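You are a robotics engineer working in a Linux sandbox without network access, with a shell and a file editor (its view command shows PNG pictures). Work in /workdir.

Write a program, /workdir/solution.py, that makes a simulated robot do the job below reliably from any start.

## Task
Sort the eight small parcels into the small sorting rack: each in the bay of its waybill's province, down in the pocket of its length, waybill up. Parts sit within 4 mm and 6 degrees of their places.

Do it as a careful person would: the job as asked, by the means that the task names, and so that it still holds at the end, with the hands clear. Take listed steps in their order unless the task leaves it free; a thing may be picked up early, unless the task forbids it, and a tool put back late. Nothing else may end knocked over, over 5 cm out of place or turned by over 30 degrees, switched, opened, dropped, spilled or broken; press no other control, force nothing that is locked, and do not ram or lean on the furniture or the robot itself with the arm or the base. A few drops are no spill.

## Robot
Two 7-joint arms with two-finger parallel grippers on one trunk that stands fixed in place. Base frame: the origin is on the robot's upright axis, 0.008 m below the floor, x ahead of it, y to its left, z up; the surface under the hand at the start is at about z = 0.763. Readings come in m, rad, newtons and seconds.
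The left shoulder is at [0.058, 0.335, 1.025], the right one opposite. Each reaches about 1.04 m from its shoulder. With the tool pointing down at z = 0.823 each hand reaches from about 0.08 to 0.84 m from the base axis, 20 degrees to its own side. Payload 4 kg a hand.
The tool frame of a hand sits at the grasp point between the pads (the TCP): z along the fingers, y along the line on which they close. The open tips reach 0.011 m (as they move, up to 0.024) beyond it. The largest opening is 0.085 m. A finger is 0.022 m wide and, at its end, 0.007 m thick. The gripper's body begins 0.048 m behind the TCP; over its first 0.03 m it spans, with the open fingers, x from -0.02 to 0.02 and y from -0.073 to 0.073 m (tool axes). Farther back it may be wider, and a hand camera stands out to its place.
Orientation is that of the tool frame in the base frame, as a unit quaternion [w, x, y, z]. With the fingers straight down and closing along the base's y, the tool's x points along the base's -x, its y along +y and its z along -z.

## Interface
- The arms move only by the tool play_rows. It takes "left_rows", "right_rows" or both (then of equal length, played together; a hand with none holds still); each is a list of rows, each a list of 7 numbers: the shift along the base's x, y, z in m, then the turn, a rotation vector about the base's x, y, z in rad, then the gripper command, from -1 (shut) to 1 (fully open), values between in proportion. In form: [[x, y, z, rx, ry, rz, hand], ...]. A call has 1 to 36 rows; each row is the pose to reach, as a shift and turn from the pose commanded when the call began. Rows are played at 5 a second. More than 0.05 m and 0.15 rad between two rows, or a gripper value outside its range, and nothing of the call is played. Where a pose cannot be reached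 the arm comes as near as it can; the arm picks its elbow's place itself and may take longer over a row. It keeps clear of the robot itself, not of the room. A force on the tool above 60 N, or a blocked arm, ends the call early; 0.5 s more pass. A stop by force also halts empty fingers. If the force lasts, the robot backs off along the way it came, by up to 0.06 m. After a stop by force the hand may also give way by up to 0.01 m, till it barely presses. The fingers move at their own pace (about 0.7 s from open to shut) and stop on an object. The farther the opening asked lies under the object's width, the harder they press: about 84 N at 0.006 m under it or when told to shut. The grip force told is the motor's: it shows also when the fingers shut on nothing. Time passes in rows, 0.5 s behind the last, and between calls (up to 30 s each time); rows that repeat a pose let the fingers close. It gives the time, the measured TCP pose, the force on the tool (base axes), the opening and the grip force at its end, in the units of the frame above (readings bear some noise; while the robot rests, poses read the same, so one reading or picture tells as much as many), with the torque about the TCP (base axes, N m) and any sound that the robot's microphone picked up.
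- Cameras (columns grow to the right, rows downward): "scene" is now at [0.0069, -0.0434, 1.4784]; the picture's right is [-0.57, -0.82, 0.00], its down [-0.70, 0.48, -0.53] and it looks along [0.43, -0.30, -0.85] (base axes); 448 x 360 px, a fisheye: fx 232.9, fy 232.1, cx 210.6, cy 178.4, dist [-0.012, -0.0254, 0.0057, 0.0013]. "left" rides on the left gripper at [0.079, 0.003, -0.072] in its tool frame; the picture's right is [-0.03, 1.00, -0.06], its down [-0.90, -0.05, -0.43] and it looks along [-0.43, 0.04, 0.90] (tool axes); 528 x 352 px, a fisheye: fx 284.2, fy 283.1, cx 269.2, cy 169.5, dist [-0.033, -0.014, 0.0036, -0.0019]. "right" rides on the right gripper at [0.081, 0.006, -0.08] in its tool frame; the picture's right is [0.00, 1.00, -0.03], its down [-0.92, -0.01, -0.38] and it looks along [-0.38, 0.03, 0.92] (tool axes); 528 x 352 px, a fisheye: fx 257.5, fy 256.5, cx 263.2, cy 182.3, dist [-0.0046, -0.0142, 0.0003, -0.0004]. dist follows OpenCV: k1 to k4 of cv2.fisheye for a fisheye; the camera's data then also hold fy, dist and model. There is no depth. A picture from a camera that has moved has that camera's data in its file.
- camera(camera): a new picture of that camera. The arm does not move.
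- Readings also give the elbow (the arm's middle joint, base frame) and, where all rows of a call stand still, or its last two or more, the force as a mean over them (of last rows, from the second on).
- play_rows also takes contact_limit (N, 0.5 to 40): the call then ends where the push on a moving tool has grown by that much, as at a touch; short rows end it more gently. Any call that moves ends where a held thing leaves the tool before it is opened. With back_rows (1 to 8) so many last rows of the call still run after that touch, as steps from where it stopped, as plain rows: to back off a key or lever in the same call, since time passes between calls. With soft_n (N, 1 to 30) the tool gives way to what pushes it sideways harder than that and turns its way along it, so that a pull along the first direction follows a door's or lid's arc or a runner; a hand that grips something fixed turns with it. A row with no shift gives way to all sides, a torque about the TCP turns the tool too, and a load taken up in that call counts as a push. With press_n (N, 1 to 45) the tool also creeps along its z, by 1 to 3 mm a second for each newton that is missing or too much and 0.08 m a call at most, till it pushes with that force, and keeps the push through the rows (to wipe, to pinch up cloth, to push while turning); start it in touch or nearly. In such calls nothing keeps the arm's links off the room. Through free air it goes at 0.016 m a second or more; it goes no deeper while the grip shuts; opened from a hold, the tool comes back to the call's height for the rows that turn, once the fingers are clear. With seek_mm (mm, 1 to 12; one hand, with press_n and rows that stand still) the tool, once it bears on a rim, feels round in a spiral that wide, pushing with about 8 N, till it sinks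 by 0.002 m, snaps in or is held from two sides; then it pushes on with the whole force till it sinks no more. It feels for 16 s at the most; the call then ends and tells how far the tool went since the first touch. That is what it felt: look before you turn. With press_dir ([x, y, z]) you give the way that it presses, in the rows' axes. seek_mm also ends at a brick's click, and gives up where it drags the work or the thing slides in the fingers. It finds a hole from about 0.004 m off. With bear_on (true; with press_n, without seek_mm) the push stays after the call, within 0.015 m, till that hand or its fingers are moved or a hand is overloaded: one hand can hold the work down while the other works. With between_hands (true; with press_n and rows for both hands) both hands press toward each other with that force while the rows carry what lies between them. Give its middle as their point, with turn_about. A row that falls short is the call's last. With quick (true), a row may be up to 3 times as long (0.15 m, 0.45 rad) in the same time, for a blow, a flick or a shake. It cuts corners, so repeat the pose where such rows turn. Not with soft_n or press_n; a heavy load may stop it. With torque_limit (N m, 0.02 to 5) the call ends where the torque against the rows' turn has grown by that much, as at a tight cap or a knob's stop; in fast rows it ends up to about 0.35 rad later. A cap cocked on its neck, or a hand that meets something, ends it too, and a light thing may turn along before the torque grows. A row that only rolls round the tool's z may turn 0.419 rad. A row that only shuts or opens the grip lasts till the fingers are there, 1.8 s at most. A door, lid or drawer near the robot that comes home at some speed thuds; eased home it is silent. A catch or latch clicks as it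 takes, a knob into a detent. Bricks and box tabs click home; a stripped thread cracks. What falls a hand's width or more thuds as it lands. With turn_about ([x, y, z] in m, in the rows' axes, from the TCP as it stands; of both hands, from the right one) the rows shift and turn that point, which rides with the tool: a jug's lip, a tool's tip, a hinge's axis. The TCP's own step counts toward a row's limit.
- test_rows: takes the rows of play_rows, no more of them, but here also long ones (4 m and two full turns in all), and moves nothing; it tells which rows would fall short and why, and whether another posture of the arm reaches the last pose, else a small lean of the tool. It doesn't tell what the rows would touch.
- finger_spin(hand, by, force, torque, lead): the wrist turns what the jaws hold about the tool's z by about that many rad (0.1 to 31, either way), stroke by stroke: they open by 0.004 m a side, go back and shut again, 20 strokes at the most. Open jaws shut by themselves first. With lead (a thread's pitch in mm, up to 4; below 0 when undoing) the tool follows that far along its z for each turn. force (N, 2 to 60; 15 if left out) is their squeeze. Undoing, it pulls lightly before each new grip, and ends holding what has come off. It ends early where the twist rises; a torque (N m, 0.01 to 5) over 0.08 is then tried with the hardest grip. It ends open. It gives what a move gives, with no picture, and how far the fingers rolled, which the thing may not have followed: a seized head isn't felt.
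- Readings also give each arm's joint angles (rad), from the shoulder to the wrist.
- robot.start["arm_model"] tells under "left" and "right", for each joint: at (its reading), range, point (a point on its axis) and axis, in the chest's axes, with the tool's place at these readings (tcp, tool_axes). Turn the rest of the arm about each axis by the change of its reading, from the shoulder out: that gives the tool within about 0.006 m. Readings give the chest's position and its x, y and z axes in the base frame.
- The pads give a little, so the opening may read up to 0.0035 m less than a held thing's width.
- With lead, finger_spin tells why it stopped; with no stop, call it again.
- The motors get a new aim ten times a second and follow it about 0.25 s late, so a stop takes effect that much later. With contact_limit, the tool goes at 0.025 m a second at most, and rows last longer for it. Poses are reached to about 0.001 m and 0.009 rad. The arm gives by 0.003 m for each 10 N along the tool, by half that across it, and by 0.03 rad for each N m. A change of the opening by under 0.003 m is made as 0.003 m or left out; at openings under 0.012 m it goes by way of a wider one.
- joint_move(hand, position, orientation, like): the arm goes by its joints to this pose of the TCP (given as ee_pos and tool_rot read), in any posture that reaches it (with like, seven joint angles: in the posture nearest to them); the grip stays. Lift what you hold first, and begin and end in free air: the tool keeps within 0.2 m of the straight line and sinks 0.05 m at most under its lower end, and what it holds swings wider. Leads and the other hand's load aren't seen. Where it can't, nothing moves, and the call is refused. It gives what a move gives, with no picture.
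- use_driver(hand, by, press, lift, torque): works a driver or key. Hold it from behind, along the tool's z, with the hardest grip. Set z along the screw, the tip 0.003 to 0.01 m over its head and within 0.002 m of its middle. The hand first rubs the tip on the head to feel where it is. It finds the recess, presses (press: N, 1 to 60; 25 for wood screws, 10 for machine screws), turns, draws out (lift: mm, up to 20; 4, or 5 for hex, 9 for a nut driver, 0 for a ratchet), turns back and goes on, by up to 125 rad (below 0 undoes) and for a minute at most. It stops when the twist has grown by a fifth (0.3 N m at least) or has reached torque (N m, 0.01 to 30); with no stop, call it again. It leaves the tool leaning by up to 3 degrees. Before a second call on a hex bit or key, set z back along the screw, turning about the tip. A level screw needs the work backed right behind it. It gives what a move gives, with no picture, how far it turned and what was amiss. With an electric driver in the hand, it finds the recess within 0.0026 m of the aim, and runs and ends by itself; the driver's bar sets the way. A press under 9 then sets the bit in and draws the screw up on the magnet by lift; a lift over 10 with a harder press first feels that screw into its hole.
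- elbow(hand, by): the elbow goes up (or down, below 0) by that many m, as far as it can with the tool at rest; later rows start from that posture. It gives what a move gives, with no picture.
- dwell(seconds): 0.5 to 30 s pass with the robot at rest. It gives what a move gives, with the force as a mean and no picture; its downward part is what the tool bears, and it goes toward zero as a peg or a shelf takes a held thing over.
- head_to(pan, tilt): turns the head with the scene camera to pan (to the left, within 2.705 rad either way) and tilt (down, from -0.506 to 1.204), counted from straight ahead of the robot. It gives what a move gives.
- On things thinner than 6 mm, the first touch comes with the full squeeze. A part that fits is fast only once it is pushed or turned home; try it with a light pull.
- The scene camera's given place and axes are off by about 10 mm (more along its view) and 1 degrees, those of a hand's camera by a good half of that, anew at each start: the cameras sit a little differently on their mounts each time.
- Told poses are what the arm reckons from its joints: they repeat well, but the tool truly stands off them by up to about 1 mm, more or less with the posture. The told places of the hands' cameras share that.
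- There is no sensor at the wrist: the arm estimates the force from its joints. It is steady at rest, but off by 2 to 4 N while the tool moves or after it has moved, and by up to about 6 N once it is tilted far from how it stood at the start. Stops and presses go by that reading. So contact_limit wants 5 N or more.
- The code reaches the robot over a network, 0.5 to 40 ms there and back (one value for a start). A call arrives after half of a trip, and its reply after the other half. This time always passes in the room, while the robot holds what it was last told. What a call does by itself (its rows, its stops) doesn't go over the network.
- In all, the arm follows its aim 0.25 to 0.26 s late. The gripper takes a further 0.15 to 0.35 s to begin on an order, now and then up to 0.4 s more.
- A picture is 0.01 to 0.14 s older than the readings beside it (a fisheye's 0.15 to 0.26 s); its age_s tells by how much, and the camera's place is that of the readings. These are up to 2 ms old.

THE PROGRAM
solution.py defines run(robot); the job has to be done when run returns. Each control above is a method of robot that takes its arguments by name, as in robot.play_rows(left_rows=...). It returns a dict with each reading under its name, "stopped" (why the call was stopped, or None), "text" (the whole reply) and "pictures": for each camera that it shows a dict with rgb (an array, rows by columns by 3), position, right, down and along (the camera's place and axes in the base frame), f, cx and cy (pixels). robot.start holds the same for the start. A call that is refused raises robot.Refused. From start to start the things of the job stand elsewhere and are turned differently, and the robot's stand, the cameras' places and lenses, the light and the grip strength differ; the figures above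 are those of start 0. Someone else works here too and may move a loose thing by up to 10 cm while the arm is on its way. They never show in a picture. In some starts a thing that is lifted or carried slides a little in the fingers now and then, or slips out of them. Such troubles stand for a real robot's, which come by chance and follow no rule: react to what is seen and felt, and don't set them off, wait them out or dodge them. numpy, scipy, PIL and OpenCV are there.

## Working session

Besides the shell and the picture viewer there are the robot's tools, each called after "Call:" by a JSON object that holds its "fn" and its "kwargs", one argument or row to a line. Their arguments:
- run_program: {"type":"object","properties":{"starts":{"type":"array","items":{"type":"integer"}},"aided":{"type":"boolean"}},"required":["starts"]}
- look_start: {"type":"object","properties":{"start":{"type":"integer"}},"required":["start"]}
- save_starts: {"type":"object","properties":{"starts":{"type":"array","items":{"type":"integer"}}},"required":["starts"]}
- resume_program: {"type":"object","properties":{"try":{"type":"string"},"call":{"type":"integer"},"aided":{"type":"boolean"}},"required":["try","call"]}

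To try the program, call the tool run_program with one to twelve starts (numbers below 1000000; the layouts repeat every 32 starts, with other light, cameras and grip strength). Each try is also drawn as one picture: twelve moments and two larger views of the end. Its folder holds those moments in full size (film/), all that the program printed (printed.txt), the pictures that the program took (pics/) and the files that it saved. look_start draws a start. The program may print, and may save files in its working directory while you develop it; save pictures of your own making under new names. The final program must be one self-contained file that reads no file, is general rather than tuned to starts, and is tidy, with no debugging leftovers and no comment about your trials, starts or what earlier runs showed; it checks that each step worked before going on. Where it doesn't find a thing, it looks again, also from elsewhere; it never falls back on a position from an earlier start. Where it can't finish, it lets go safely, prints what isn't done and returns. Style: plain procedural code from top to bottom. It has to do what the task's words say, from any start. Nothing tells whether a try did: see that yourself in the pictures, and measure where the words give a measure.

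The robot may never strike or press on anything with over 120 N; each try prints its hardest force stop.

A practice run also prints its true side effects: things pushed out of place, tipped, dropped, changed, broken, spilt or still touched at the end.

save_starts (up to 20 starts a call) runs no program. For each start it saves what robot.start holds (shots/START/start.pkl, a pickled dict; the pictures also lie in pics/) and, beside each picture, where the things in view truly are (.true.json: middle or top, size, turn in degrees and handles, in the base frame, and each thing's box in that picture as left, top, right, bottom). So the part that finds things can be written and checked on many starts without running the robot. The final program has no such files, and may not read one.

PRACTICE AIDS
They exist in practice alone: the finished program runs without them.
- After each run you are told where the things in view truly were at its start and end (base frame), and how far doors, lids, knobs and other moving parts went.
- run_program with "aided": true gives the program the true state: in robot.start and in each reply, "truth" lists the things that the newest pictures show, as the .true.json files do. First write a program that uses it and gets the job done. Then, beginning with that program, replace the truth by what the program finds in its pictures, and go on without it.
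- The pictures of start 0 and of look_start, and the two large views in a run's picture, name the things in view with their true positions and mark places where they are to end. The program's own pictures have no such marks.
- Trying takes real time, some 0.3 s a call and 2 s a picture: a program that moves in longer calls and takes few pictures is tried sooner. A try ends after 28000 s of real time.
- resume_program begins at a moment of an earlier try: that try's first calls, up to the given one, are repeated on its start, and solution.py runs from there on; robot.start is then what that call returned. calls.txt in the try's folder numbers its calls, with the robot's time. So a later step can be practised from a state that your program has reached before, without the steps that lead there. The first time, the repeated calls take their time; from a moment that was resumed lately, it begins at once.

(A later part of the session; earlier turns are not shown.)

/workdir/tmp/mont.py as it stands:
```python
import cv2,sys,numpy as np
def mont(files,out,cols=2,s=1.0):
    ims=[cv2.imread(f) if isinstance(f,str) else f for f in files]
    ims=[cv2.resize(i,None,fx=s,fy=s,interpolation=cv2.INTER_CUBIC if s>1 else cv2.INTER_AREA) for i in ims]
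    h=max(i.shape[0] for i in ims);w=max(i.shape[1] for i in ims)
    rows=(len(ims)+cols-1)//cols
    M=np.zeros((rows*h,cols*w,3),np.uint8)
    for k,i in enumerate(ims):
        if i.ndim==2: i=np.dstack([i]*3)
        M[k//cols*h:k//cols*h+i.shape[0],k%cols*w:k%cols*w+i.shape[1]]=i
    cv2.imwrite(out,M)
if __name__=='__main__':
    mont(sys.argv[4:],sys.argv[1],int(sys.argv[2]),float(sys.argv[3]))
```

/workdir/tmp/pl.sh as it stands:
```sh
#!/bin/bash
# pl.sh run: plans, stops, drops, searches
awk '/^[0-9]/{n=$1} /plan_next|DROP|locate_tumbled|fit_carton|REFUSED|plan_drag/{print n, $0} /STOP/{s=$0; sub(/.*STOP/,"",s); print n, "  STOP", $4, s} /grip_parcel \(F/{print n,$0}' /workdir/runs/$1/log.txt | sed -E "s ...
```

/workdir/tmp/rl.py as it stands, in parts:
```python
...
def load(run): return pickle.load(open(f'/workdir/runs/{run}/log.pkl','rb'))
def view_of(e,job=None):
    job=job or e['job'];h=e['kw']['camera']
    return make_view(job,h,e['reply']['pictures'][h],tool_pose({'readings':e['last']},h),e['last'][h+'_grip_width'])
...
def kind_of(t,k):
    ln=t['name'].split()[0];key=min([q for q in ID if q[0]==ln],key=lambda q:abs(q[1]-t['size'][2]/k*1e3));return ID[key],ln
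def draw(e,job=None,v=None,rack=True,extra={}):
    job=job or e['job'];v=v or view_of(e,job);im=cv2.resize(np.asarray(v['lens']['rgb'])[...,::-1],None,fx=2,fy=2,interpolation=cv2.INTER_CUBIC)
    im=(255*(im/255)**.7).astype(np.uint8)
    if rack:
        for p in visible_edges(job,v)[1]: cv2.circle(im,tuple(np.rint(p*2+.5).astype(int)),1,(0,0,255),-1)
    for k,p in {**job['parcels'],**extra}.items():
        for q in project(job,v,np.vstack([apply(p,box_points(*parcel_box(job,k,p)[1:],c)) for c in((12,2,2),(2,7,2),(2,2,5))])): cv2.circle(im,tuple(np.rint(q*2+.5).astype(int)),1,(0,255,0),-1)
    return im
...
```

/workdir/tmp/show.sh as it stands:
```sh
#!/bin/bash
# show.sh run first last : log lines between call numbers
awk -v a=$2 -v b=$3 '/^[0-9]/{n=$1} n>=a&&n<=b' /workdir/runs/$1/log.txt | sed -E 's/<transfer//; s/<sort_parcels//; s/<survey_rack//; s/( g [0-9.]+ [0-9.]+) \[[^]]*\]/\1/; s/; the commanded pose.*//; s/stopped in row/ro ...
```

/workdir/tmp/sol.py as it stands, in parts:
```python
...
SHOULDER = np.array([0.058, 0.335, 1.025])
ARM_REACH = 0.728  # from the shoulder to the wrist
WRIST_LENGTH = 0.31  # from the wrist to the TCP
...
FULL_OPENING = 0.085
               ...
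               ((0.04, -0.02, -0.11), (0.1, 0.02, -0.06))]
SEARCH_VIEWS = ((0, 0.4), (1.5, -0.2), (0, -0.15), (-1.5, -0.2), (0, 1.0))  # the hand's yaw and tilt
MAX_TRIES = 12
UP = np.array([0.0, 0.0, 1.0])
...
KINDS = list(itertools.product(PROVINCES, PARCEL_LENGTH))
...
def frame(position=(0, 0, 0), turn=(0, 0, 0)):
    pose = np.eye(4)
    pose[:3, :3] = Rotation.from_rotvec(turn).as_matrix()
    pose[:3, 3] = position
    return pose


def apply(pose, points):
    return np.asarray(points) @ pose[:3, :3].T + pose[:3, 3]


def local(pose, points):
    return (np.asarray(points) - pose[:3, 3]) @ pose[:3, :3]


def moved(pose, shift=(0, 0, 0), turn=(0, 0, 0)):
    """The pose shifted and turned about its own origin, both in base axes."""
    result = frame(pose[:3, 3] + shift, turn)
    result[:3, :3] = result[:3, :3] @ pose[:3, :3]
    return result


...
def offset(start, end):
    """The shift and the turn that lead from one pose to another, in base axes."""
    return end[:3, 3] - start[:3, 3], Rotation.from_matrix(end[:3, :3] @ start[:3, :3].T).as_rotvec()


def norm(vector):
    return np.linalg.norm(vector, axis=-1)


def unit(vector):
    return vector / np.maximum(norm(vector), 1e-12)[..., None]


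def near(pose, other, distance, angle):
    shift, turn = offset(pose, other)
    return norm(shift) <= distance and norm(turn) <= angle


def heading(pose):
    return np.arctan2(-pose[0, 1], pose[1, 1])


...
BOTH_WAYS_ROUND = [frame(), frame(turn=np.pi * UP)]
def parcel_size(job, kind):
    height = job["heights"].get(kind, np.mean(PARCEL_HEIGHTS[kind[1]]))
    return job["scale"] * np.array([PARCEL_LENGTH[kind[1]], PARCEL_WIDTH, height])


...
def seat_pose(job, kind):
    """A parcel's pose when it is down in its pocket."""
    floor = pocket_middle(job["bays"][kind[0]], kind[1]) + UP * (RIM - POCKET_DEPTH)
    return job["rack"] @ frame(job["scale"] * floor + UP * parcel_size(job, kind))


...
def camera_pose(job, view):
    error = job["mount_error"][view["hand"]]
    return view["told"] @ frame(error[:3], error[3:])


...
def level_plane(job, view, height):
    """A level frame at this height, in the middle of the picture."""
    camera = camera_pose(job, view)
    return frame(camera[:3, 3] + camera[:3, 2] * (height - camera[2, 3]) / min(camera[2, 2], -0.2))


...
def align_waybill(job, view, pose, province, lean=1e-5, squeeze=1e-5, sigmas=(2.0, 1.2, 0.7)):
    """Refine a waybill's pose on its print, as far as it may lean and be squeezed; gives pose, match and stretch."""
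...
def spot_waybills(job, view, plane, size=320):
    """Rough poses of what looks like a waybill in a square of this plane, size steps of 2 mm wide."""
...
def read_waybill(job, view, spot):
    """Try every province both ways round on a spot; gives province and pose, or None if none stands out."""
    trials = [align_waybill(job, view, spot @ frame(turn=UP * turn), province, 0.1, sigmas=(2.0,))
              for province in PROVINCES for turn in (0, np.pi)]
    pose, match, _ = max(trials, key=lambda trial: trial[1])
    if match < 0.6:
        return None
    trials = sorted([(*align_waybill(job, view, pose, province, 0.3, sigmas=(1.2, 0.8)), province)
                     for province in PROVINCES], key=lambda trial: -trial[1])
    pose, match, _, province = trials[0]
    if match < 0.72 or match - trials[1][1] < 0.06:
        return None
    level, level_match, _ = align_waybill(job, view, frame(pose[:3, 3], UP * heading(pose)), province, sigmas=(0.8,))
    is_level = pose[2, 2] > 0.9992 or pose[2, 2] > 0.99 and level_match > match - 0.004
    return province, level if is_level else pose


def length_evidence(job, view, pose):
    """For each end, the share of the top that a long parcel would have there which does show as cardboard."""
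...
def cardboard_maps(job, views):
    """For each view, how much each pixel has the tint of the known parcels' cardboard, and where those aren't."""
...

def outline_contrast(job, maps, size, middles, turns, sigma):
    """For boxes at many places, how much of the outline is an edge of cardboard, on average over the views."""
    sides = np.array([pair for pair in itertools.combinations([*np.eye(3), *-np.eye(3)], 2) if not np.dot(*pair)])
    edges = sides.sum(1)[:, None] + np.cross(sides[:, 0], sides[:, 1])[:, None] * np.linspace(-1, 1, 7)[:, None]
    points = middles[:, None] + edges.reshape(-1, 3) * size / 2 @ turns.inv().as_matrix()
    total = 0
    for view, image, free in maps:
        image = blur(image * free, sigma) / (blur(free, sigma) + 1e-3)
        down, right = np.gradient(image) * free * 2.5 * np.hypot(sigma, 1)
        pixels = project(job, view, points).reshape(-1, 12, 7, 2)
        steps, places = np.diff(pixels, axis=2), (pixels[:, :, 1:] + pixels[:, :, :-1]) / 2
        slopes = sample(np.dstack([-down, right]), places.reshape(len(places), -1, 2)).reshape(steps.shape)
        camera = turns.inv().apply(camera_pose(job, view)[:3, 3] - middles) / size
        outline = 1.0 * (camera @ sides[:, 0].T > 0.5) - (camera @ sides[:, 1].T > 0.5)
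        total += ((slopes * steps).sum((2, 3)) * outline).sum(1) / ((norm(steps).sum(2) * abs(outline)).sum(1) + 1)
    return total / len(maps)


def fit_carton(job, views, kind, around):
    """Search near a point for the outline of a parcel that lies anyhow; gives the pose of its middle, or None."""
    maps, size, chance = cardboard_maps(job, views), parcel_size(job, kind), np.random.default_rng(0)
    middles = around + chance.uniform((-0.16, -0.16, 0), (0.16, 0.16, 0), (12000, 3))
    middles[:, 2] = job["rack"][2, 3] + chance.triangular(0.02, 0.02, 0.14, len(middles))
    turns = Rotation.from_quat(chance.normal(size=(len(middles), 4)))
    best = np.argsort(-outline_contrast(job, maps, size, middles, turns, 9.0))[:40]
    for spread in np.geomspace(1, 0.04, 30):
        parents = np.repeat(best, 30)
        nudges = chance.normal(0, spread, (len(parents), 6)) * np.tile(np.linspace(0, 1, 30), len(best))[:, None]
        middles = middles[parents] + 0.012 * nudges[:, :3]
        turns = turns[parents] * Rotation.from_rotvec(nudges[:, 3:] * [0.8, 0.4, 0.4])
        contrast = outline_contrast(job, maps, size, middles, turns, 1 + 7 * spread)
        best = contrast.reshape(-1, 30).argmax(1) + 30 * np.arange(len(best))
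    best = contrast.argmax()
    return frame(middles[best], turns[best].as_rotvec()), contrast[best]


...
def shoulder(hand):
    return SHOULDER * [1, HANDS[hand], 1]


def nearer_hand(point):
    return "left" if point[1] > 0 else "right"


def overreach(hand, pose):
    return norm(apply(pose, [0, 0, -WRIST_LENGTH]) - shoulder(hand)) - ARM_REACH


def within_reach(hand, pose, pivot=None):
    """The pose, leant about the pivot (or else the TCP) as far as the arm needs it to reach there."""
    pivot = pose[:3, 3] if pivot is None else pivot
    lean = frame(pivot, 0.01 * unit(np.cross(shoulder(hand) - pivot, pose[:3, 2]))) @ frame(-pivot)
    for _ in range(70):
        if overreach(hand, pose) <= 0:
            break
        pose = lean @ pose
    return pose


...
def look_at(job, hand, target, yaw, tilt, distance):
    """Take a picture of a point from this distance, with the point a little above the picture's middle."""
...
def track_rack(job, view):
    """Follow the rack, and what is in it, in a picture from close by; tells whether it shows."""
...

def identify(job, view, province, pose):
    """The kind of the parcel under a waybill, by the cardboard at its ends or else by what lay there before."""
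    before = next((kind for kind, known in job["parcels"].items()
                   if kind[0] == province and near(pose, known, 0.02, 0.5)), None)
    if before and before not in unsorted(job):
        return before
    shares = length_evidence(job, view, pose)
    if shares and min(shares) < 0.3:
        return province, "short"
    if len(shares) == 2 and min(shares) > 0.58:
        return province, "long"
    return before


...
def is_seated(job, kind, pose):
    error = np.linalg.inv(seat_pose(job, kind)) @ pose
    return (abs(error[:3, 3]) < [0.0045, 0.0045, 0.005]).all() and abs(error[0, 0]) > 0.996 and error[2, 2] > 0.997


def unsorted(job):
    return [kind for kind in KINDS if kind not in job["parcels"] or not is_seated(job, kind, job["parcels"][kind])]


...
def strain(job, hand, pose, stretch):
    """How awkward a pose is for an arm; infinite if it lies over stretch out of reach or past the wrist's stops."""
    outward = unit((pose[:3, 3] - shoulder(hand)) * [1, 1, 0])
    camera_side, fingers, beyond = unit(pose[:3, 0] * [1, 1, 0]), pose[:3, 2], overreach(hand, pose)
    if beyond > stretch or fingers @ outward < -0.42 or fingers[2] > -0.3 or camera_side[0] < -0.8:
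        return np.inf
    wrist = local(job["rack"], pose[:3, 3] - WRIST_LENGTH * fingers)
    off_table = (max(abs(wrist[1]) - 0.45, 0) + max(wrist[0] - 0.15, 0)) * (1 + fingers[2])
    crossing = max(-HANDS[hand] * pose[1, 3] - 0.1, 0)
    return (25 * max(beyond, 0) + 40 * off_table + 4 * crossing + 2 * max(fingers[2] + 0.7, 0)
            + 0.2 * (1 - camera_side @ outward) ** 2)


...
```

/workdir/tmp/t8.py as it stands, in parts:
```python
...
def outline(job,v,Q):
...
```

```bash
cd /workdir/tmp && for s in 30 100 101 103 104; do echo == $s; ./pl.sh 027_start$s; done; ./show.sh 027_start101 86 92 | cut -c1-160;  ./show.sh 027_start103 226 233 | cut -c1-160; ./show.sh 027_start104 104 109 | cut -c1-160; ./show.sh 027_start104 186 191 | cut -c1-160
```

```text
== 30
190 STOP move<lower_into_pocket<transfer<sort_parcels  2  contact
220 ZHEs left -1.81 grip [20 0 -5] parcel [575 235 812 147 0 0] pick [-33 43 0] place [-3 43 0]
248 None
== 100
152 STOP move<lower_into_pocket<transfer<sort_parcels  2  contact
196 None
== 101
89 SHAs right -0.19 grip [0 0 0] parcel [592 -160 867 63 -12 -13] pick [68 31 -15] place [-8 20 0]
101 fit_carton [424.1 -315.5 761.8 93.2 -3.3 -54 ] 0.2510367730692281
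101 locate_tumbled None
209 None
== 103
230 None
242 fit_carton [695.3 63 800.6 174.2 -2 -62.4] 0.16627714334105168
242 locate_tumbled None
245 None
== 104
101 STOP move<lower_into_pocket<transfer<sort_parcels  4  contact
118 fit_carton [328.5 236.3 761.9 91.8 -2.2 -14.4] 0.2643435758923863
118 locate_tumbled None
188 None
200 fit_carton [523.6 473.8 835.3 -57.2 -48.4 156.2] 0.21870584756493588
200 locate_tumbled None
221 None
86 PIC right lower_into_pocket 221 28
 measure_held [0.1 0.5 1.5 -0.4 20.4 0.4]
 fit_rack (0.83, 92, ([-0.1, 0.1, 0.1, 0. ]))
87 176.3 r set_opening<let_go [692.4 47.9 857.6] [-8.3 20.2 0.4] F [-0.9, -0.6, 1.4] g 0.0563 0.1 
88 178.0 r move<let_go [692.1 47.4 907.6] [-8.3 20.2 0.4] F [-1.5, -2.8, 0.7] g 0.0563 0.1 
89 PIC right transfer 225 28
 note_parcels [HENs, SHAl, ZHEs, JIAs]
 plan_next ((SHANDONG, short), right, True, -0.19, gap, 0.008, grip, ([0., 0., 0.]), parcel, ([592., -160., 867., 63., -12., -13.]), pick, ([68., 31., -15.]), p
90 184.0 r move<travel<reach_for [578.3 -152.5 935.5] [68. 31.6 -15. ] F [-1.0, 0.2, 0.2] g 0.0644 0.1 
91 PIC right reach_for 231 29
 note_parcels [SHAl, ZHEs]
92 189.5 r move<travel<look_at<search_around<reach_for [510.3 -174.6 1000.7] [0.3 22.6 -0.3] F [-2.9, -2.5, -0.5] g 0.0851 0.1 
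226 422.0 l move<lower_into_pocket [529.3 -194.1 823.4] [-3.3 20.4 -0.3] F [1.6, -1.2, 0.6] g 0.0499 3.3 
227 PIC left lower_into_pocket 557 56
 measure_held [-0.5 0.6 -1.6 0.2 20.3 -0.3]
 fit_rack (0.79, 19, ([-0.2, -0. , -0.1, -0. ]))
228 423.7 l set_opening<let_go [529.3 -194.1 822.5] [-3.3 20.4 -0.3] F [1.1, 0.8, 0.6] g 0.0588 0.0 
229 425.4 l move<let_go [529.7 -193.5 872.2] [-3.3 20.4 -0.3] F [-0.3, -1.1, -3.1] g 0.0588 0.1 
230 PIC left transfer 561 56
 note_parcels [HENs, JIAs, SHAl, HENl, SHAs]
 plan_next None
231 428.7 l move<travel<look_at<check_rack [552. -79.5 1070.2] [-0.2 23. 0.3] F [2.2, 0.5, -0.5] g 0.0588 0.1 
232 PIC left look_at<check_rack 566 56
 fit_rack (1.0, 49, ([0.4, -0.4, -0. , 0. ]))
 note_parcels [HENs, JIAs, SHAl, JIAl, ZHEl, ZHEs, HENl, SHAs]
233 433.1 l move<travel<look_at<search_around [597.5 249.3 1001.4] [0. 22.8 -0.2] F [1.4, -1.3, -1.0] g 0.0852 0.0 
104 207.2 r move<let_go [518.4 -135. 859.9] [3.7 20.3 -0.1] F [0.0, 1.0, -0.5] g 0.0653 0.1 
105 PIC right transfer 264 31
 note_parcels [HENs, SHAl]
 plan_next ((JIANGSU, long), left, True, -0.24, gap, 0.008, grip, ([0., 0., 1.]), parcel, ([491., 174., 803., 135., -0., -0.]), pick, ([-45., 20., 0.]), place, 
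106 212.0 r move<travel<park<make_room<reach_for [419.6 -507.2 1080. ] [-0. 17.1 0.2] F [-0.2, 0.5, -0.4] g 0.0653 0.1 
107 215.3 l move<travel<reach_for [490.9 174.8 874.1] [-45.1 19.8 -0.2] F [-0.9, -0.2, 0.9] g 0.0724 0.0 
108 PIC left reach_for 272 31
 note_parcels [HENl, SHAs, JIAs, HENs]
109 219.9 l move<travel<look_at<search_around<reach_for [399.1 158.8 990.4] [-0.1 23.3 0.1] F [-0.2, -0.1, 0.3] g 0.0852 0.1 
186 376.2 l set_opening<let_go [505.2 -220.9 815. ] [3.7 20.7 0.4] F [-0.1, 0.3, 1.2] g 0.0644 0.1 
187 377.9 l move<let_go [505.2 -220.9 865.1] [3.7 20.7 0.4] F [-0.2, -0.9, 0.3] g 0.0644 0.1 
188 PIC left transfer 510 71
 note_parcels [HENs, SHAl, JIAs, HENl, SHAs]
 plan_next None
189 381.1 l move<travel<look_at<check_rack [484.6 -104.5 1066. ] [-0. 23. 0.2] F [-0.4, -0.2, 0.7] g 0.0644 0.0 
190 PIC left look_at<check_rack 516 72
 fit_rack (0.98, 123, ([0.6, 0.4, -0. , 0. ]))
 note_parcels [HENs, ZHEs, SHAl, JIAs, HENl, ZHEl, SHAs]
191 385.4 l move<travel<look_at<search_around [493.4 267.7 990. ] [0. 22.7 -0.2] F [-0.5, -1.3, 1.4] g 0.0852 0.0 
```

```bash
cd /workdir/tmp && cat > t12.py <<'E'
from rl import *
six=lambda p:np.r_[p[:3, 3] * 1e3, Rotation.from_matrix(p[:3, :3]).as_euler("ZYX", degrees=True)].round(1)
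ims=[]
for run in ('027_start101','027_start103','027_start104','027_start100','027_start30'):
    L=load(run);print(run)
    for e,f in zip(L[1:],L[2:]):
        if e['name']!='camera' or 'job' not in f: continue
        a,b=e['job']['parcels'],f['job']['parcels']
        ch=[k for k in b if k in a and (not near(a[k],b[k],0.008,0.1) or is_seated(e['job'],k,a[k])>is_seated(f['job'],k,b[k]))]
        for k in ch: print(' ',e['n'],e['chain'][:22],k[0][:3],k[1],six(a[k]),'->',six(b[k]))
        if ch: ims.append(draw(e,f['job'],rack=False))
mont(ims[:9],'a.png',3,0.45)
E
python3 t12.py
```

```text
027_start101
  75 reach_for<transfer<sor SHA short [535.6 406.6 812.8 -83.1  -0.    0. ] -> [ 591.7 -160.2  866.9   62.9  -11.7  -13.3]
027_start103
027_start104
  71 transfer<sort_parcels JIA long [ 573.1 -471.9  798.2 -156.7    0.    -0. ] -> [491.3 174.1 803.4 134.8  -0.   -0. ]
027_start100
027_start30
```

View /workdir/tmp/a.png

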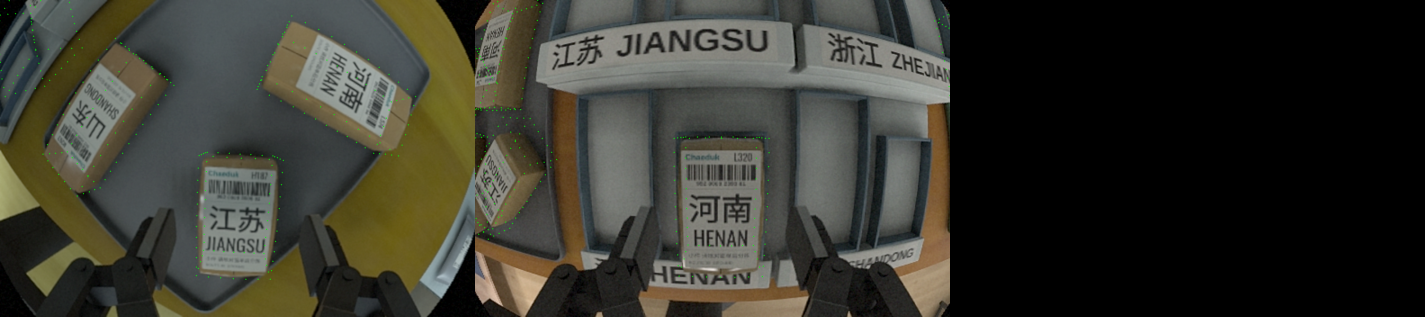

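```bash
cd /workdir/tmp && cat >> rl.py <<'E'
six=lambda p:np.r_[p[:3, 3] * 1e3, Rotation.from_matrix(p[:3, :3]).as_euler("ZYX", degrees=True)].round(1)
E
cat > t12.py <<'E'
from rl import *
for run in ('027_start103','027_start101','027_start104','027_start100','027_start30'):
  L=load(run)
  e=[e for e in L if e['name']=='camera' and e['chain'].startswith('look_at<check_rack')][0]
  job=e['job'];v=view_of(e);track_rack(job,v);print(run,e['n'])
  for k,p in job['parcels'].items():
    r=read_waybill(job,v,p)
    if r and near(p,r[1],0.004,0.06): continue
    print(k,r and six(np.linalg.inv(p)@r[1]),r and round(align_waybill(job,v,r[1],k[0],sigmas=(0.8,))[1],3),round(align_waybill(job,v,p,k[0],sigmas=(0.8,))[1],3),six(np.linalg.inv(seat_pose(job,k))@p))
E
python3 t12.py
```

```text
027_start103 232
('HENAN', 'short') [ 1.3 -0.1 -5.5  0.7 -7.1  6.3] 0.823 0.816 [   0.4   -0.     0.1 -179.5   -0.    -0. ]
('SHANDONG', 'long') [ 0.  -0.2 -1.5 -1.1 13.  -7.2] 0.855 0.854 [-0.5  0.1 -0.1  0.1 -0.  -0. ]
027_start101 211
027_start104 190
027_start100 198
027_start30 250
('SHANDONG', 'short') [ 0.3 -0.7 -4.5  0.1  0.   0. ] 0.889 0.889 [  -0.4   -0.6   -0.4 -179.6    0.    -0. ]
```

```bash
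cd /workdir/tmp && cat > t13.py <<'E'
from rl import *
C=pickle.load(open('searches.pkl','rb'))
K={('026_start22',164):None,('026_start25',357):None,('026_start23',151):None,('026_start23',300):None,('026_start23',437):None,('026_start25',195):None,('026_start22',100):None,('026_start22',75):None,('026_start24',273):None,('026_start24',386):None}
for c in C:
    if (c['run'],c['ns'][-1]) not in K: continue
    job=c['es'][-1]['job'];t=[t for t in c['truth'] if t.get('tilt',0)>3][0];kind=kind_of(t,job['scale'])
    job['parcels'].pop(kind,None);views=[view_of(e,job) for e in c['es']]
    around=level_plane(job,views[0],job['rack'][2,3]+.05)[:3,3]
    middle,con=fit_carton(job,views,kind,around);size=parcel_size(job,kind)
    print(c['run'],c['ns'][-1],kind,round(con,2),(middle[:3,3]-t['centre'])*1e3,'x up',round(middle[2,0],2))
    for q in range(4):
        side = middle @ frame(turn=(q * np.pi / 2, 0, 0)) @ frame(UP * size[2 - q % 2] / 2)
        facing = [unit(local(side, camera_pose(job, view)[:3, 3]))[2] for view in views]
        o=[]
        for i in np.argsort(facing)[:-3:-1]:
            if facing[i]<.2: continue
            sp=spot_waybills(job,views[i],side,70)
            m=[max(align_waybill(job,views[i],s@w,kind[0],0.3,sigmas=(2.0,1.2,0.8))[1] for w in BOTH_WAYS_ROUND) for s in [side]+sp]
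            o.append((round(float(facing[i]),2),np.round(m,2).tolist(),[int(bool(read_waybill(job,views[i],s))) for s in sp]))
        print('  ',q,round(side[2,2],1),o)
E
python3 t13.py
```

```text
026_start22 75 ('JIANGSU', 'short') 0.49 [ 1.1  5.1 -7.8] x up 0.02
   0 0.2 [(0.42, [0.17, 0.28], [0])]
   1 1.0 [(1.0, [0.02], []), (0.88, [0.1], [])]
   2 -0.2 [(0.46, [0.2, 0.34, 0.4], [0, 0])]
   3 -1.0 []
026_start22 100 ('HENAN', 'short') 0.37 [-2.9 -3.  -8.5] x up -0.62
   0 -0.1 [(0.43, [0.14], []), (0.22, [0.29], [])]
   1 0.8 [(0.84, [0.22], []), (0.5, [0.0], [])]
   2 0.1 [(0.4, [0.0, 0.39], [0])]
   3 -0.8 []
026_start22 164 ('HENAN', 'short') 0.41 [ -0.2   7.4 -22.3] x up -0.98
   0 -0.0 [(0.37, [0.44], [])]
   1 -0.2 [(0.35, [0.16], [])]
   2 0.0 [(0.43, [0.14], [])]
   3 0.2 [(0.54, [0.3], [])]
026_start23 151 ('JIANGSU', 'long') 0.51 [ 2.5 -0.6 -4.2] x up 0.32
   0 -0.1 [(0.34, [0.21], [])]
   1 0.9 [(0.98, [0.09], []), (0.91, [0.12], [])]
   2 0.1 [(0.43, [0.33, 0.33], [0])]
   3 -0.9 []
026_start23 300 ('JIANGSU', 'long') 0.51 [ 2.7 -0.9 -4.7] x up 0.39
   0 0.1 [(0.5, [0.35, 0.45], [1])]
   1 -0.9 []
   2 -0.1 [(0.28, [0.21], [])]
   3 0.9 [(1.0, [0.09], []), (0.95, [0.11], [])]
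026_start23 437 ('JIANGSU', 'long') 0.48 [ 2.5  2.1 -5.1] x up 1.0
   0 -0.0 [(0.42, [0.82, 0.82], [1])]
   1 0.0 []
   2 0.0 [(0.39, [0.24], [])]
   3 -0.0 [(0.52, [0.0], []), (0.23, [0.0], [])]
026_start24 273 ('JIANGSU', 'long') 0.64 [-0.7  2.1 -2.7] x up -0.01
   0 0.1 [(0.4, [0.46], [])]
   1 1.0 [(1.0, [0.1], []), (0.93, [0.12], [])]
   2 -0.1 [(0.39, [0.31], [])]
   3 -1.0 []
026_start24 386 ('JIANGSU', 'long') 0.47 [ 0.2 -5.2 -4. ] x up -0.01
   0 -0.2 [(0.54, [0.79, 0.79], [1])]
   1 1.0 [(0.99, [0.0], []), (0.95, [0.11, 0.47], [0])]
   2 0.2 []
   3 -1.0 []
026_start25 195 ('JIANGSU', 'long') 0.73 [-0.5  2.2 -2.5] x up 0.01
   0 -0.0 [(0.42, [0.35], [])]
   1 1.0 [(0.99, [0.0, 0.41], [0]), (0.91, [0.12, 0.28], [0])]
   2 0.0 [(0.4, [0.4, 0.5], [0])]
   3 -1.0 []
026_start25 357 ('JIANGSU', 'long') 0.52 [-0.8 -1.8 -3.5] x up 1.0
   0 -0.0 [(0.5, [0.87, 0.52], [0])]
   1 -0.0 [(0.58, [0.11], [])]
   2 0.0 [(0.42, [0.29], [])]
   3 0.0 [(0.2, [0.12], [])]
```

```bash
cd /workdir && python3 - <<'E'
import re
def sub(f,a,b):
    s=open(f).read();assert s.count(a)==1,(f,a,s.count(a));open(f,'w').write(s.replace(a,b))
sub('src/a_base.py','ARM_REACH = 0.728  # from the shoulder to the wrist','ARM_REACH = (0.26, 0.728)  # from the shoulder to the wrist, folded and stretched')
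sub('src/a_base.py','SEARCH_VIEWS = ((0, 0.4), (1.5, -0.2), (0, -0.15), (-1.5, -0.2), (0, 1.0))  # the hand\'s yaw and tilt',
 'SEARCH_VIEWS = ((0, 0.4, 0.33), (1.5, -0.35, 0.27), (0, -0.2, 0.29), (-1.5, -0.35, 0.27), (0, 1.1, 0.27))\nDRAG_LENGTH = 0.025')
sub('src/c_move.py','''    return norm(apply(pose, [0, 0, -WRIST_LENGTH]) - shoulder(hand)) - ARM_REACH
''','''    """How much the wrist would be too near to the shoulder, and how much too far from it."""
    distance = norm(apply(pose, [0, 0, -WRIST_LENGTH]) - shoulder(hand))
    return ARM_REACH[0] - distance, distance - ARM_REACH[1]
''')
sub('src/c_move.py','''    lean = frame(pivot, 0.01 * unit(np.cross(shoulder(hand) - pivot, pose[:3, 2]))) @ frame(-pivot)
    for _ in range(70):
        if overreach(hand, pose) <= 0:
            break
        pose = lean @ pose
''','''    lean = 0.01 * unit(np.cross(shoulder(hand) - pivot, pose[:3, 2]))
    for _ in range(70):
        too_near, too_far = overreach(hand, pose)
        if max(too_near, too_far) <= 0:
            break
        pose = frame(pivot, lean * np.sign(too_far)) @ frame(-pivot) @ pose
''')
sub('src/e_plan.py','pose[:3, 2], overreach(hand, pose)','pose[:3, 2], max(overreach(hand, pose))')
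sub('src/b_see.py','''    trials = [align_waybill(job, view, spot @ frame(turn=UP * turn), province, 0.1, sigmas=(2.0,))
              for province in PROVINCES for turn in (0, np.pi)]''','''    trials = [align_waybill(job, view, spot @ way_round, province, 0.1, sigmas=(2.0,))
              for province in PROVINCES for way_round in BOTH_WAYS_ROUND]''')
sub('src/b_see.py','''    level, level_match, _ = align_waybill(job, view, frame(pose[:3, 3], UP * heading(pose)), province, sigmas=(0.8,))
    is_level = pose[2, 2] > 0.9992 or pose[2, 2] > 0.99 and level_match > match - 0.004
    return province, level if is_level else pose
''','''    # A waybill looks much the same when it leans to the opposite side of the line of sight.
    opposite = moved(pose @ BOTH_WAYS_ROUND[1], turn=np.pi * unit(offset(camera_pose(job, view), pose)[0]))
    opposite, opposite_match, _ = align_waybill(job, view, opposite, province, 0.3, sigmas=(1.2, 0.8))
    if 1 - opposite_match < 0.9 * (1 - match):
        pose, match = opposite, opposite_match
    level, level_match, _ = align_waybill(job, view, frame(pose[:3, 3], UP * heading(pose)), province, sigmas=(0.8,))
    return province, level if pose[2, 2] > 0.9992 or 1 - level_match < 1.08 * (1 - match) else pose
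''')
s=open('src/b_see.py').read()
i=s.index('def fit_carton')
s=s[:i]+'''def fit_carton(job, kind, views, around):
    """Search near a point for the outline of a parcel that lies anyhow; gives the contrast and its middle's pose."""
    maps, size, table = cardboard_maps(job, views), parcel_size(job, kind), job["rack"][2, 3]
    chance = np.random.default_rng(0)
    middles = around + chance.uniform((-0.16, -0.16, 0), (0.16, 0.16, 0), (12000, 3))
    middles[:, 2] = table + chance.triangular(0.02, 0.02, 0.14, len(middles))
    turns = Rotation.from_quat(chance.normal(size=(len(middles), 4)))
    best = np.argsort(-outline_contrast(job, maps, size, middles, turns, 9.0))[:40]
    for spread in np.geomspace(1, 0.04, 30):
        parents = np.repeat(best, 30)
        nudges = chance.normal(0, spread, (len(parents), 6)) * np.tile(np.linspace(0, 1, 30), len(best))[:, None]
        middles = middles[parents] + 0.012 * nudges[:, :3]
        turns = turns[parents] * Rotation.from_rotvec(nudges[:, 3:] * [0.8, 0.4, 0.4])
        middles[:, 2] = np.maximum(middles[:, 2], table + abs(turns.as_matrix()[:, 2]) @ size / 2)
        contrast = outline_contrast(job, maps, size, middles, turns, 1 + 7 * spread)
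        best = contrast.reshape(-1, 30).argmax(1) + 30 * np.arange(len(best))
    best = contrast.argmax()
    return contrast[best], frame(middles[best], turns[best].as_rotvec())


def find_waybill_side(job, kind, views, middle):
    """The pose of the parcel that has this outline. A waybill that doesn't show is put on the side seen least."""
    size, showing = parcel_size(job, kind), []
    for quarter in range(4):
        side = middle @ frame(turn=(quarter * np.pi / 2, 0, 0)) @ frame(UP * size[2 - quarter % 2] / 2)
        facing = [unit(local(side, camera_pose(job, view)[:3, 3]))[2] for view in views]
        for index in np.argsort(facing)[:-3:-1]:
            for spot in [side, *spot_waybills(job, views[index], side, 70)] if facing[index] > 0.25 else []:
                province, pose = read_waybill(job, views[index], spot) or (None, None)
                if province == kind[0]:
                    return pose
        showing.append(max(facing))
    return middle @ frame(turn=(np.argmin(showing) * np.pi / 2, 0, 0)) @ frame(UP * size / 2)
'''
s=s.replace('''        total += ((slopes * steps).sum((2, 3)) * outline).sum(1) / ((norm(steps).sum(2) * abs(outline)).sum(1) + 1)
''','''        lengths = norm(steps) * abs(outline)[..., None]
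        all_round, one_sided = np.einsum("beik,beik,be->b", slopes, steps, outline), np.einsum("beik,bei->bk", slopes, lengths)
        total += (all_round - ONE * norm(one_sided)) / (lengths.sum((1, 2)) + 1)
''').replace('def outline_contrast','ONE = 0.5\ndef outline_contrast')
open('src/b_see.py','w').write(s)

s=open('src/d_survey.py').read()
i=s.index('def identify')
s=s[:i]+'''def is_at_hand(view, pose):
    return norm(offset(view["tool"], pose)[0] * [1, 1, 0.3]) < 0.05


def identify(job, view, province, pose):
    """The kind of the parcel under a waybill: by what lay there before, by its ends, or by what is still missing."""
    before = next((kind for kind, known in job["parcels"].items()
                   if kind[0] == province and near(pose, known, 0.02, 0.5)), None)
    if before and not (before in unsorted(job) and is_at_hand(view, pose)):
        return before
    shares = length_evidence(job, view, pose)
    if len(shares) < 2:
        return before
    if not 0.3 < min(shares) < 0.58:
        return province, "short" if min(shares) <= 0.3 else "long"
    missing = [kind for kind in KINDS if kind[0] == province and kind not in job["parcels"]]
    return before or (missing[0] if len(missing) == 1 else None)


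def note_parcels(job, view, heights=()):
    """Note the parcels whose waybills show where they were last seen or at about these heights; gives their kinds."""
    seen = {}
    spots = [spot for height in heights for spot in spot_waybills(job, view, level_plane(job, view, height))]
    for spot in [*job["parcels"].values(), *spots]:
        reading = read_waybill(job, view, spot)
        kind = reading and identify(job, view, *reading)
        if not kind or kind in seen or any(near(reading[1], pose, 0.025, np.pi) for pose in seen.values()):
            continue
        pose, known = reading[1], job["parcels"].get(kind)
        seen[kind] = pose
        if known is None or not near(pose, known, 0.012, 0.3) or is_at_hand(view, pose):
            job["parcels"] = {other: place for other, place in job["parcels"].items()
                              if not near(place, pose, 0.025, np.pi)}
            job["parcels"][kind] = pose
    return list(seen)


def work_areas(job):
    """Points at the waybills' height on both sides of the rack, where the trays stand, and over the rack."""
    return apply(job["rack"], job["scale"] * np.array([(0.02, 0.34, 0.046), (0.02, -0.34, 0.046), (0, 0, 0.08)]))


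def search(job, kinds, places):
    """Look at places from side after side till these parcels show, also tumbled; those that don't count as missing."""
    areas = [([], np.r_[place[:2], job["rack"][2, 3] + 0.046]) for place in places]
    for viewpoint, (views, target) in itertools.product(SEARCH_VIEWS, areas):
        if kinds:
            job["opening"][nearer_hand(target)] = FULL_OPENING
            views.append(look_at(job, nearer_hand(target), target, *viewpoint))
            seen = note_parcels(job, views[-1], target[2] + np.array([0, 0.037, 0.074]))
            kinds = [kind for kind in kinds if kind not in seen]
    job["parcels"] = {kind: pose for kind, pose in job["parcels"].items() if kind not in kinds}
    for kind in kinds:
        contrast, middle, views = max([(*fit_carton(job, kind, views, target), views) for views, target in areas],
                                      key=lambda fit: fit[0])
        if contrast > 0.3:
            job["parcels"][kind] = find_waybill_side(job, kind, views, middle)


def check_rack(job):
    """Look the rack over, and look for the sorted parcels that don't show in their pockets."""
    view = look_at(job, job["busy_hand"], work_areas(job)[2], *SEARCH_VIEWS[0])
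    track_rack(job, view)
    seen = note_parcels(job, view)
    for kind in KINDS:
        if kind not in seen + unsorted(job):
            search(job, [kind], [job["parcels"][kind][:3, 3]])
'''
open('src/d_survey.py','w').write(s)
E
tmp/build.sh; cd tmp; cat > t14.py <<'E'
from rl import *
import sol
C=pickle.load(open('searches.pkl','rb'))
FALSE={'027_start101':('SHANDONG','short'),'027_start102':('JIANGSU','long'),'027_start103':('HENAN','short'),'027_start104':('JIANGSU','long')}
for c in C:
    job=c['es'][-1]['job'];ts=[t for t in c['truth'] if t.get('tilt',0)>3]
    if not ts and c['run'] not in FALSE: continue
    kind=kind_of(ts[0],job['scale']) if ts else FALSE[c['run']]
    job['parcels'].pop(kind,None);views=[view_of(e,job) for e in c['es']]
    around=level_plane(job,views[0],job['rack'][2,3]+.05)[:3,3];o=[]
    for sol.ONE in (0,0.5,1):
        con,middle=fit_carton(job,kind,views,around)
        o.append((round(float(con),2),((middle[:3,3]-ts[0]['centre'])*1e3).round().astype(int).tolist() if ts else None))
    print(c['run'],c['ns'][-1],ts and int(norm((around-ts[0]['centre'])[:2])*1e3),o,flush=True)
E
time python3 t14.py
```

```text
023_start30 208 329 [(0.26, [-191, -308, -9]), (0.17, [-191, -309, -9]), (0.06, [-156, -368, 33])]
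023_start30 294 341 [(0.24, [-190, -316, 1]), (0.14, [-190, -314, 4]), (0.06, [-185, -330, 15])]
026_start22 75 86 [(0.39, [1, -3, -2]), (0.27, [1, 5, 5]), (0.23, [0, 2, 3])]
026_start22 100 83 [(0.28, [-1, 5, 4]), (0.22, [-5, 1, -18]), (0.18, [-8, 2, -14])]
026_start22 164 46 [(0.41, [5, -1, 1]), (0.33, [-1, -1, 1]), (0.28, [1, -1, -3])]
026_start22 386 522 [(0.17, [-243, 482, 41]), (0.12, [-246, 412, 29]), (0.11, [-217, 468, 81])]
026_start22 397 171 [(0.35, [0, 0, 4]), (0.29, [1, 0, 4]), (0.24, [1, 1, 4])]
026_start22 410 522 [(0.17, [-247, 482, 36]), (0.13, [-250, 470, 31]), (0.1, [-214, 467, 85])]
026_start22 421 170 [(0.35, [1, 0, 5]), (0.29, [1, 0, 4]), (0.24, [0, 2, 5])]
026_start22 436 522 [(0.17, [-240, 544, 39]), (0.12, [-258, 528, 25]), (0.08, [-206, 488, 66])]
026_start22 447 170 [(0.4, [1, -2, -2]), (0.29, [1, 0, 4]), (0.24, [0, 2, 5])]
026_start23 151 44 [(0.51, [3, 0, -4]), (0.42, [3, -1, -5]), (0.35, [4, -1, -6])]
026_start23 300 33 [(0.51, [3, -1, -4]), (0.41, [4, 0, -4]), (0.33, [4, 0, -3])]
026_start23 437 95 [(0.47, [2, 2, -4]), (0.42, [2, 2, -3]), (0.38, [2, -2, -3])]
026_start24 273 53 [(0.49, [1, -6, 4]), (0.43, [-1, 2, 2]), (0.37, [-1, 2, 2])]
026_start24 356 166 [(0.4, [0, 3, 3]), (0.3, [1, 1, 1]), (0.25, [-1, -6, 6])]
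026_start24 374 43 [(0.56, [0, 1, 0]), (0.49, [-1, 1, 0]), (0.38, [-2, 1, 5])]
026_start24 386 167 [(0.43, [0, 2, 1]), (0.31, [0, 3, 1]), (0.24, [-1, -6, 6])]
026_start25 195 57 [(0.73, [-1, 2, -2]), (0.65, [0, 2, -2]), (0.58, [0, 2, -1])]
026_start25 357 47 [(0.52, [-1, -2, -3]), (0.42, [-1, -1, -3]), (0.33, [-1, 0, -3])]
027_start101 101 [] [(0.23, None), (0.11, None), (0.06, None)]
027_start102 209 [] [(0.31, None), (0.19, None), (0.08, None)]
027_start102 221 [] [(0.19, None), (0.1, None), (0.07, None)]
027_start102 254 [] [(0.31, None), (0.19, None), (0.07, None)]
027_start102 266 [] [(0.2, None), (0.1, None), (0.07, None)]
027_start102 278 [] [(0.31, None), (0.19, None), (0.08, None)]
027_start103 242 [] [(0.13, None), (0.13, None), (0.13, None)]
027_start104 118 [] [(0.25, None), (0.12, None), (0.08, None)]
027_start104 200 [] [(0.18, None), (0.16, None), (0.11, None)]
real	4m0.875s
user	3m52.018s
sys	0m9.820s
```

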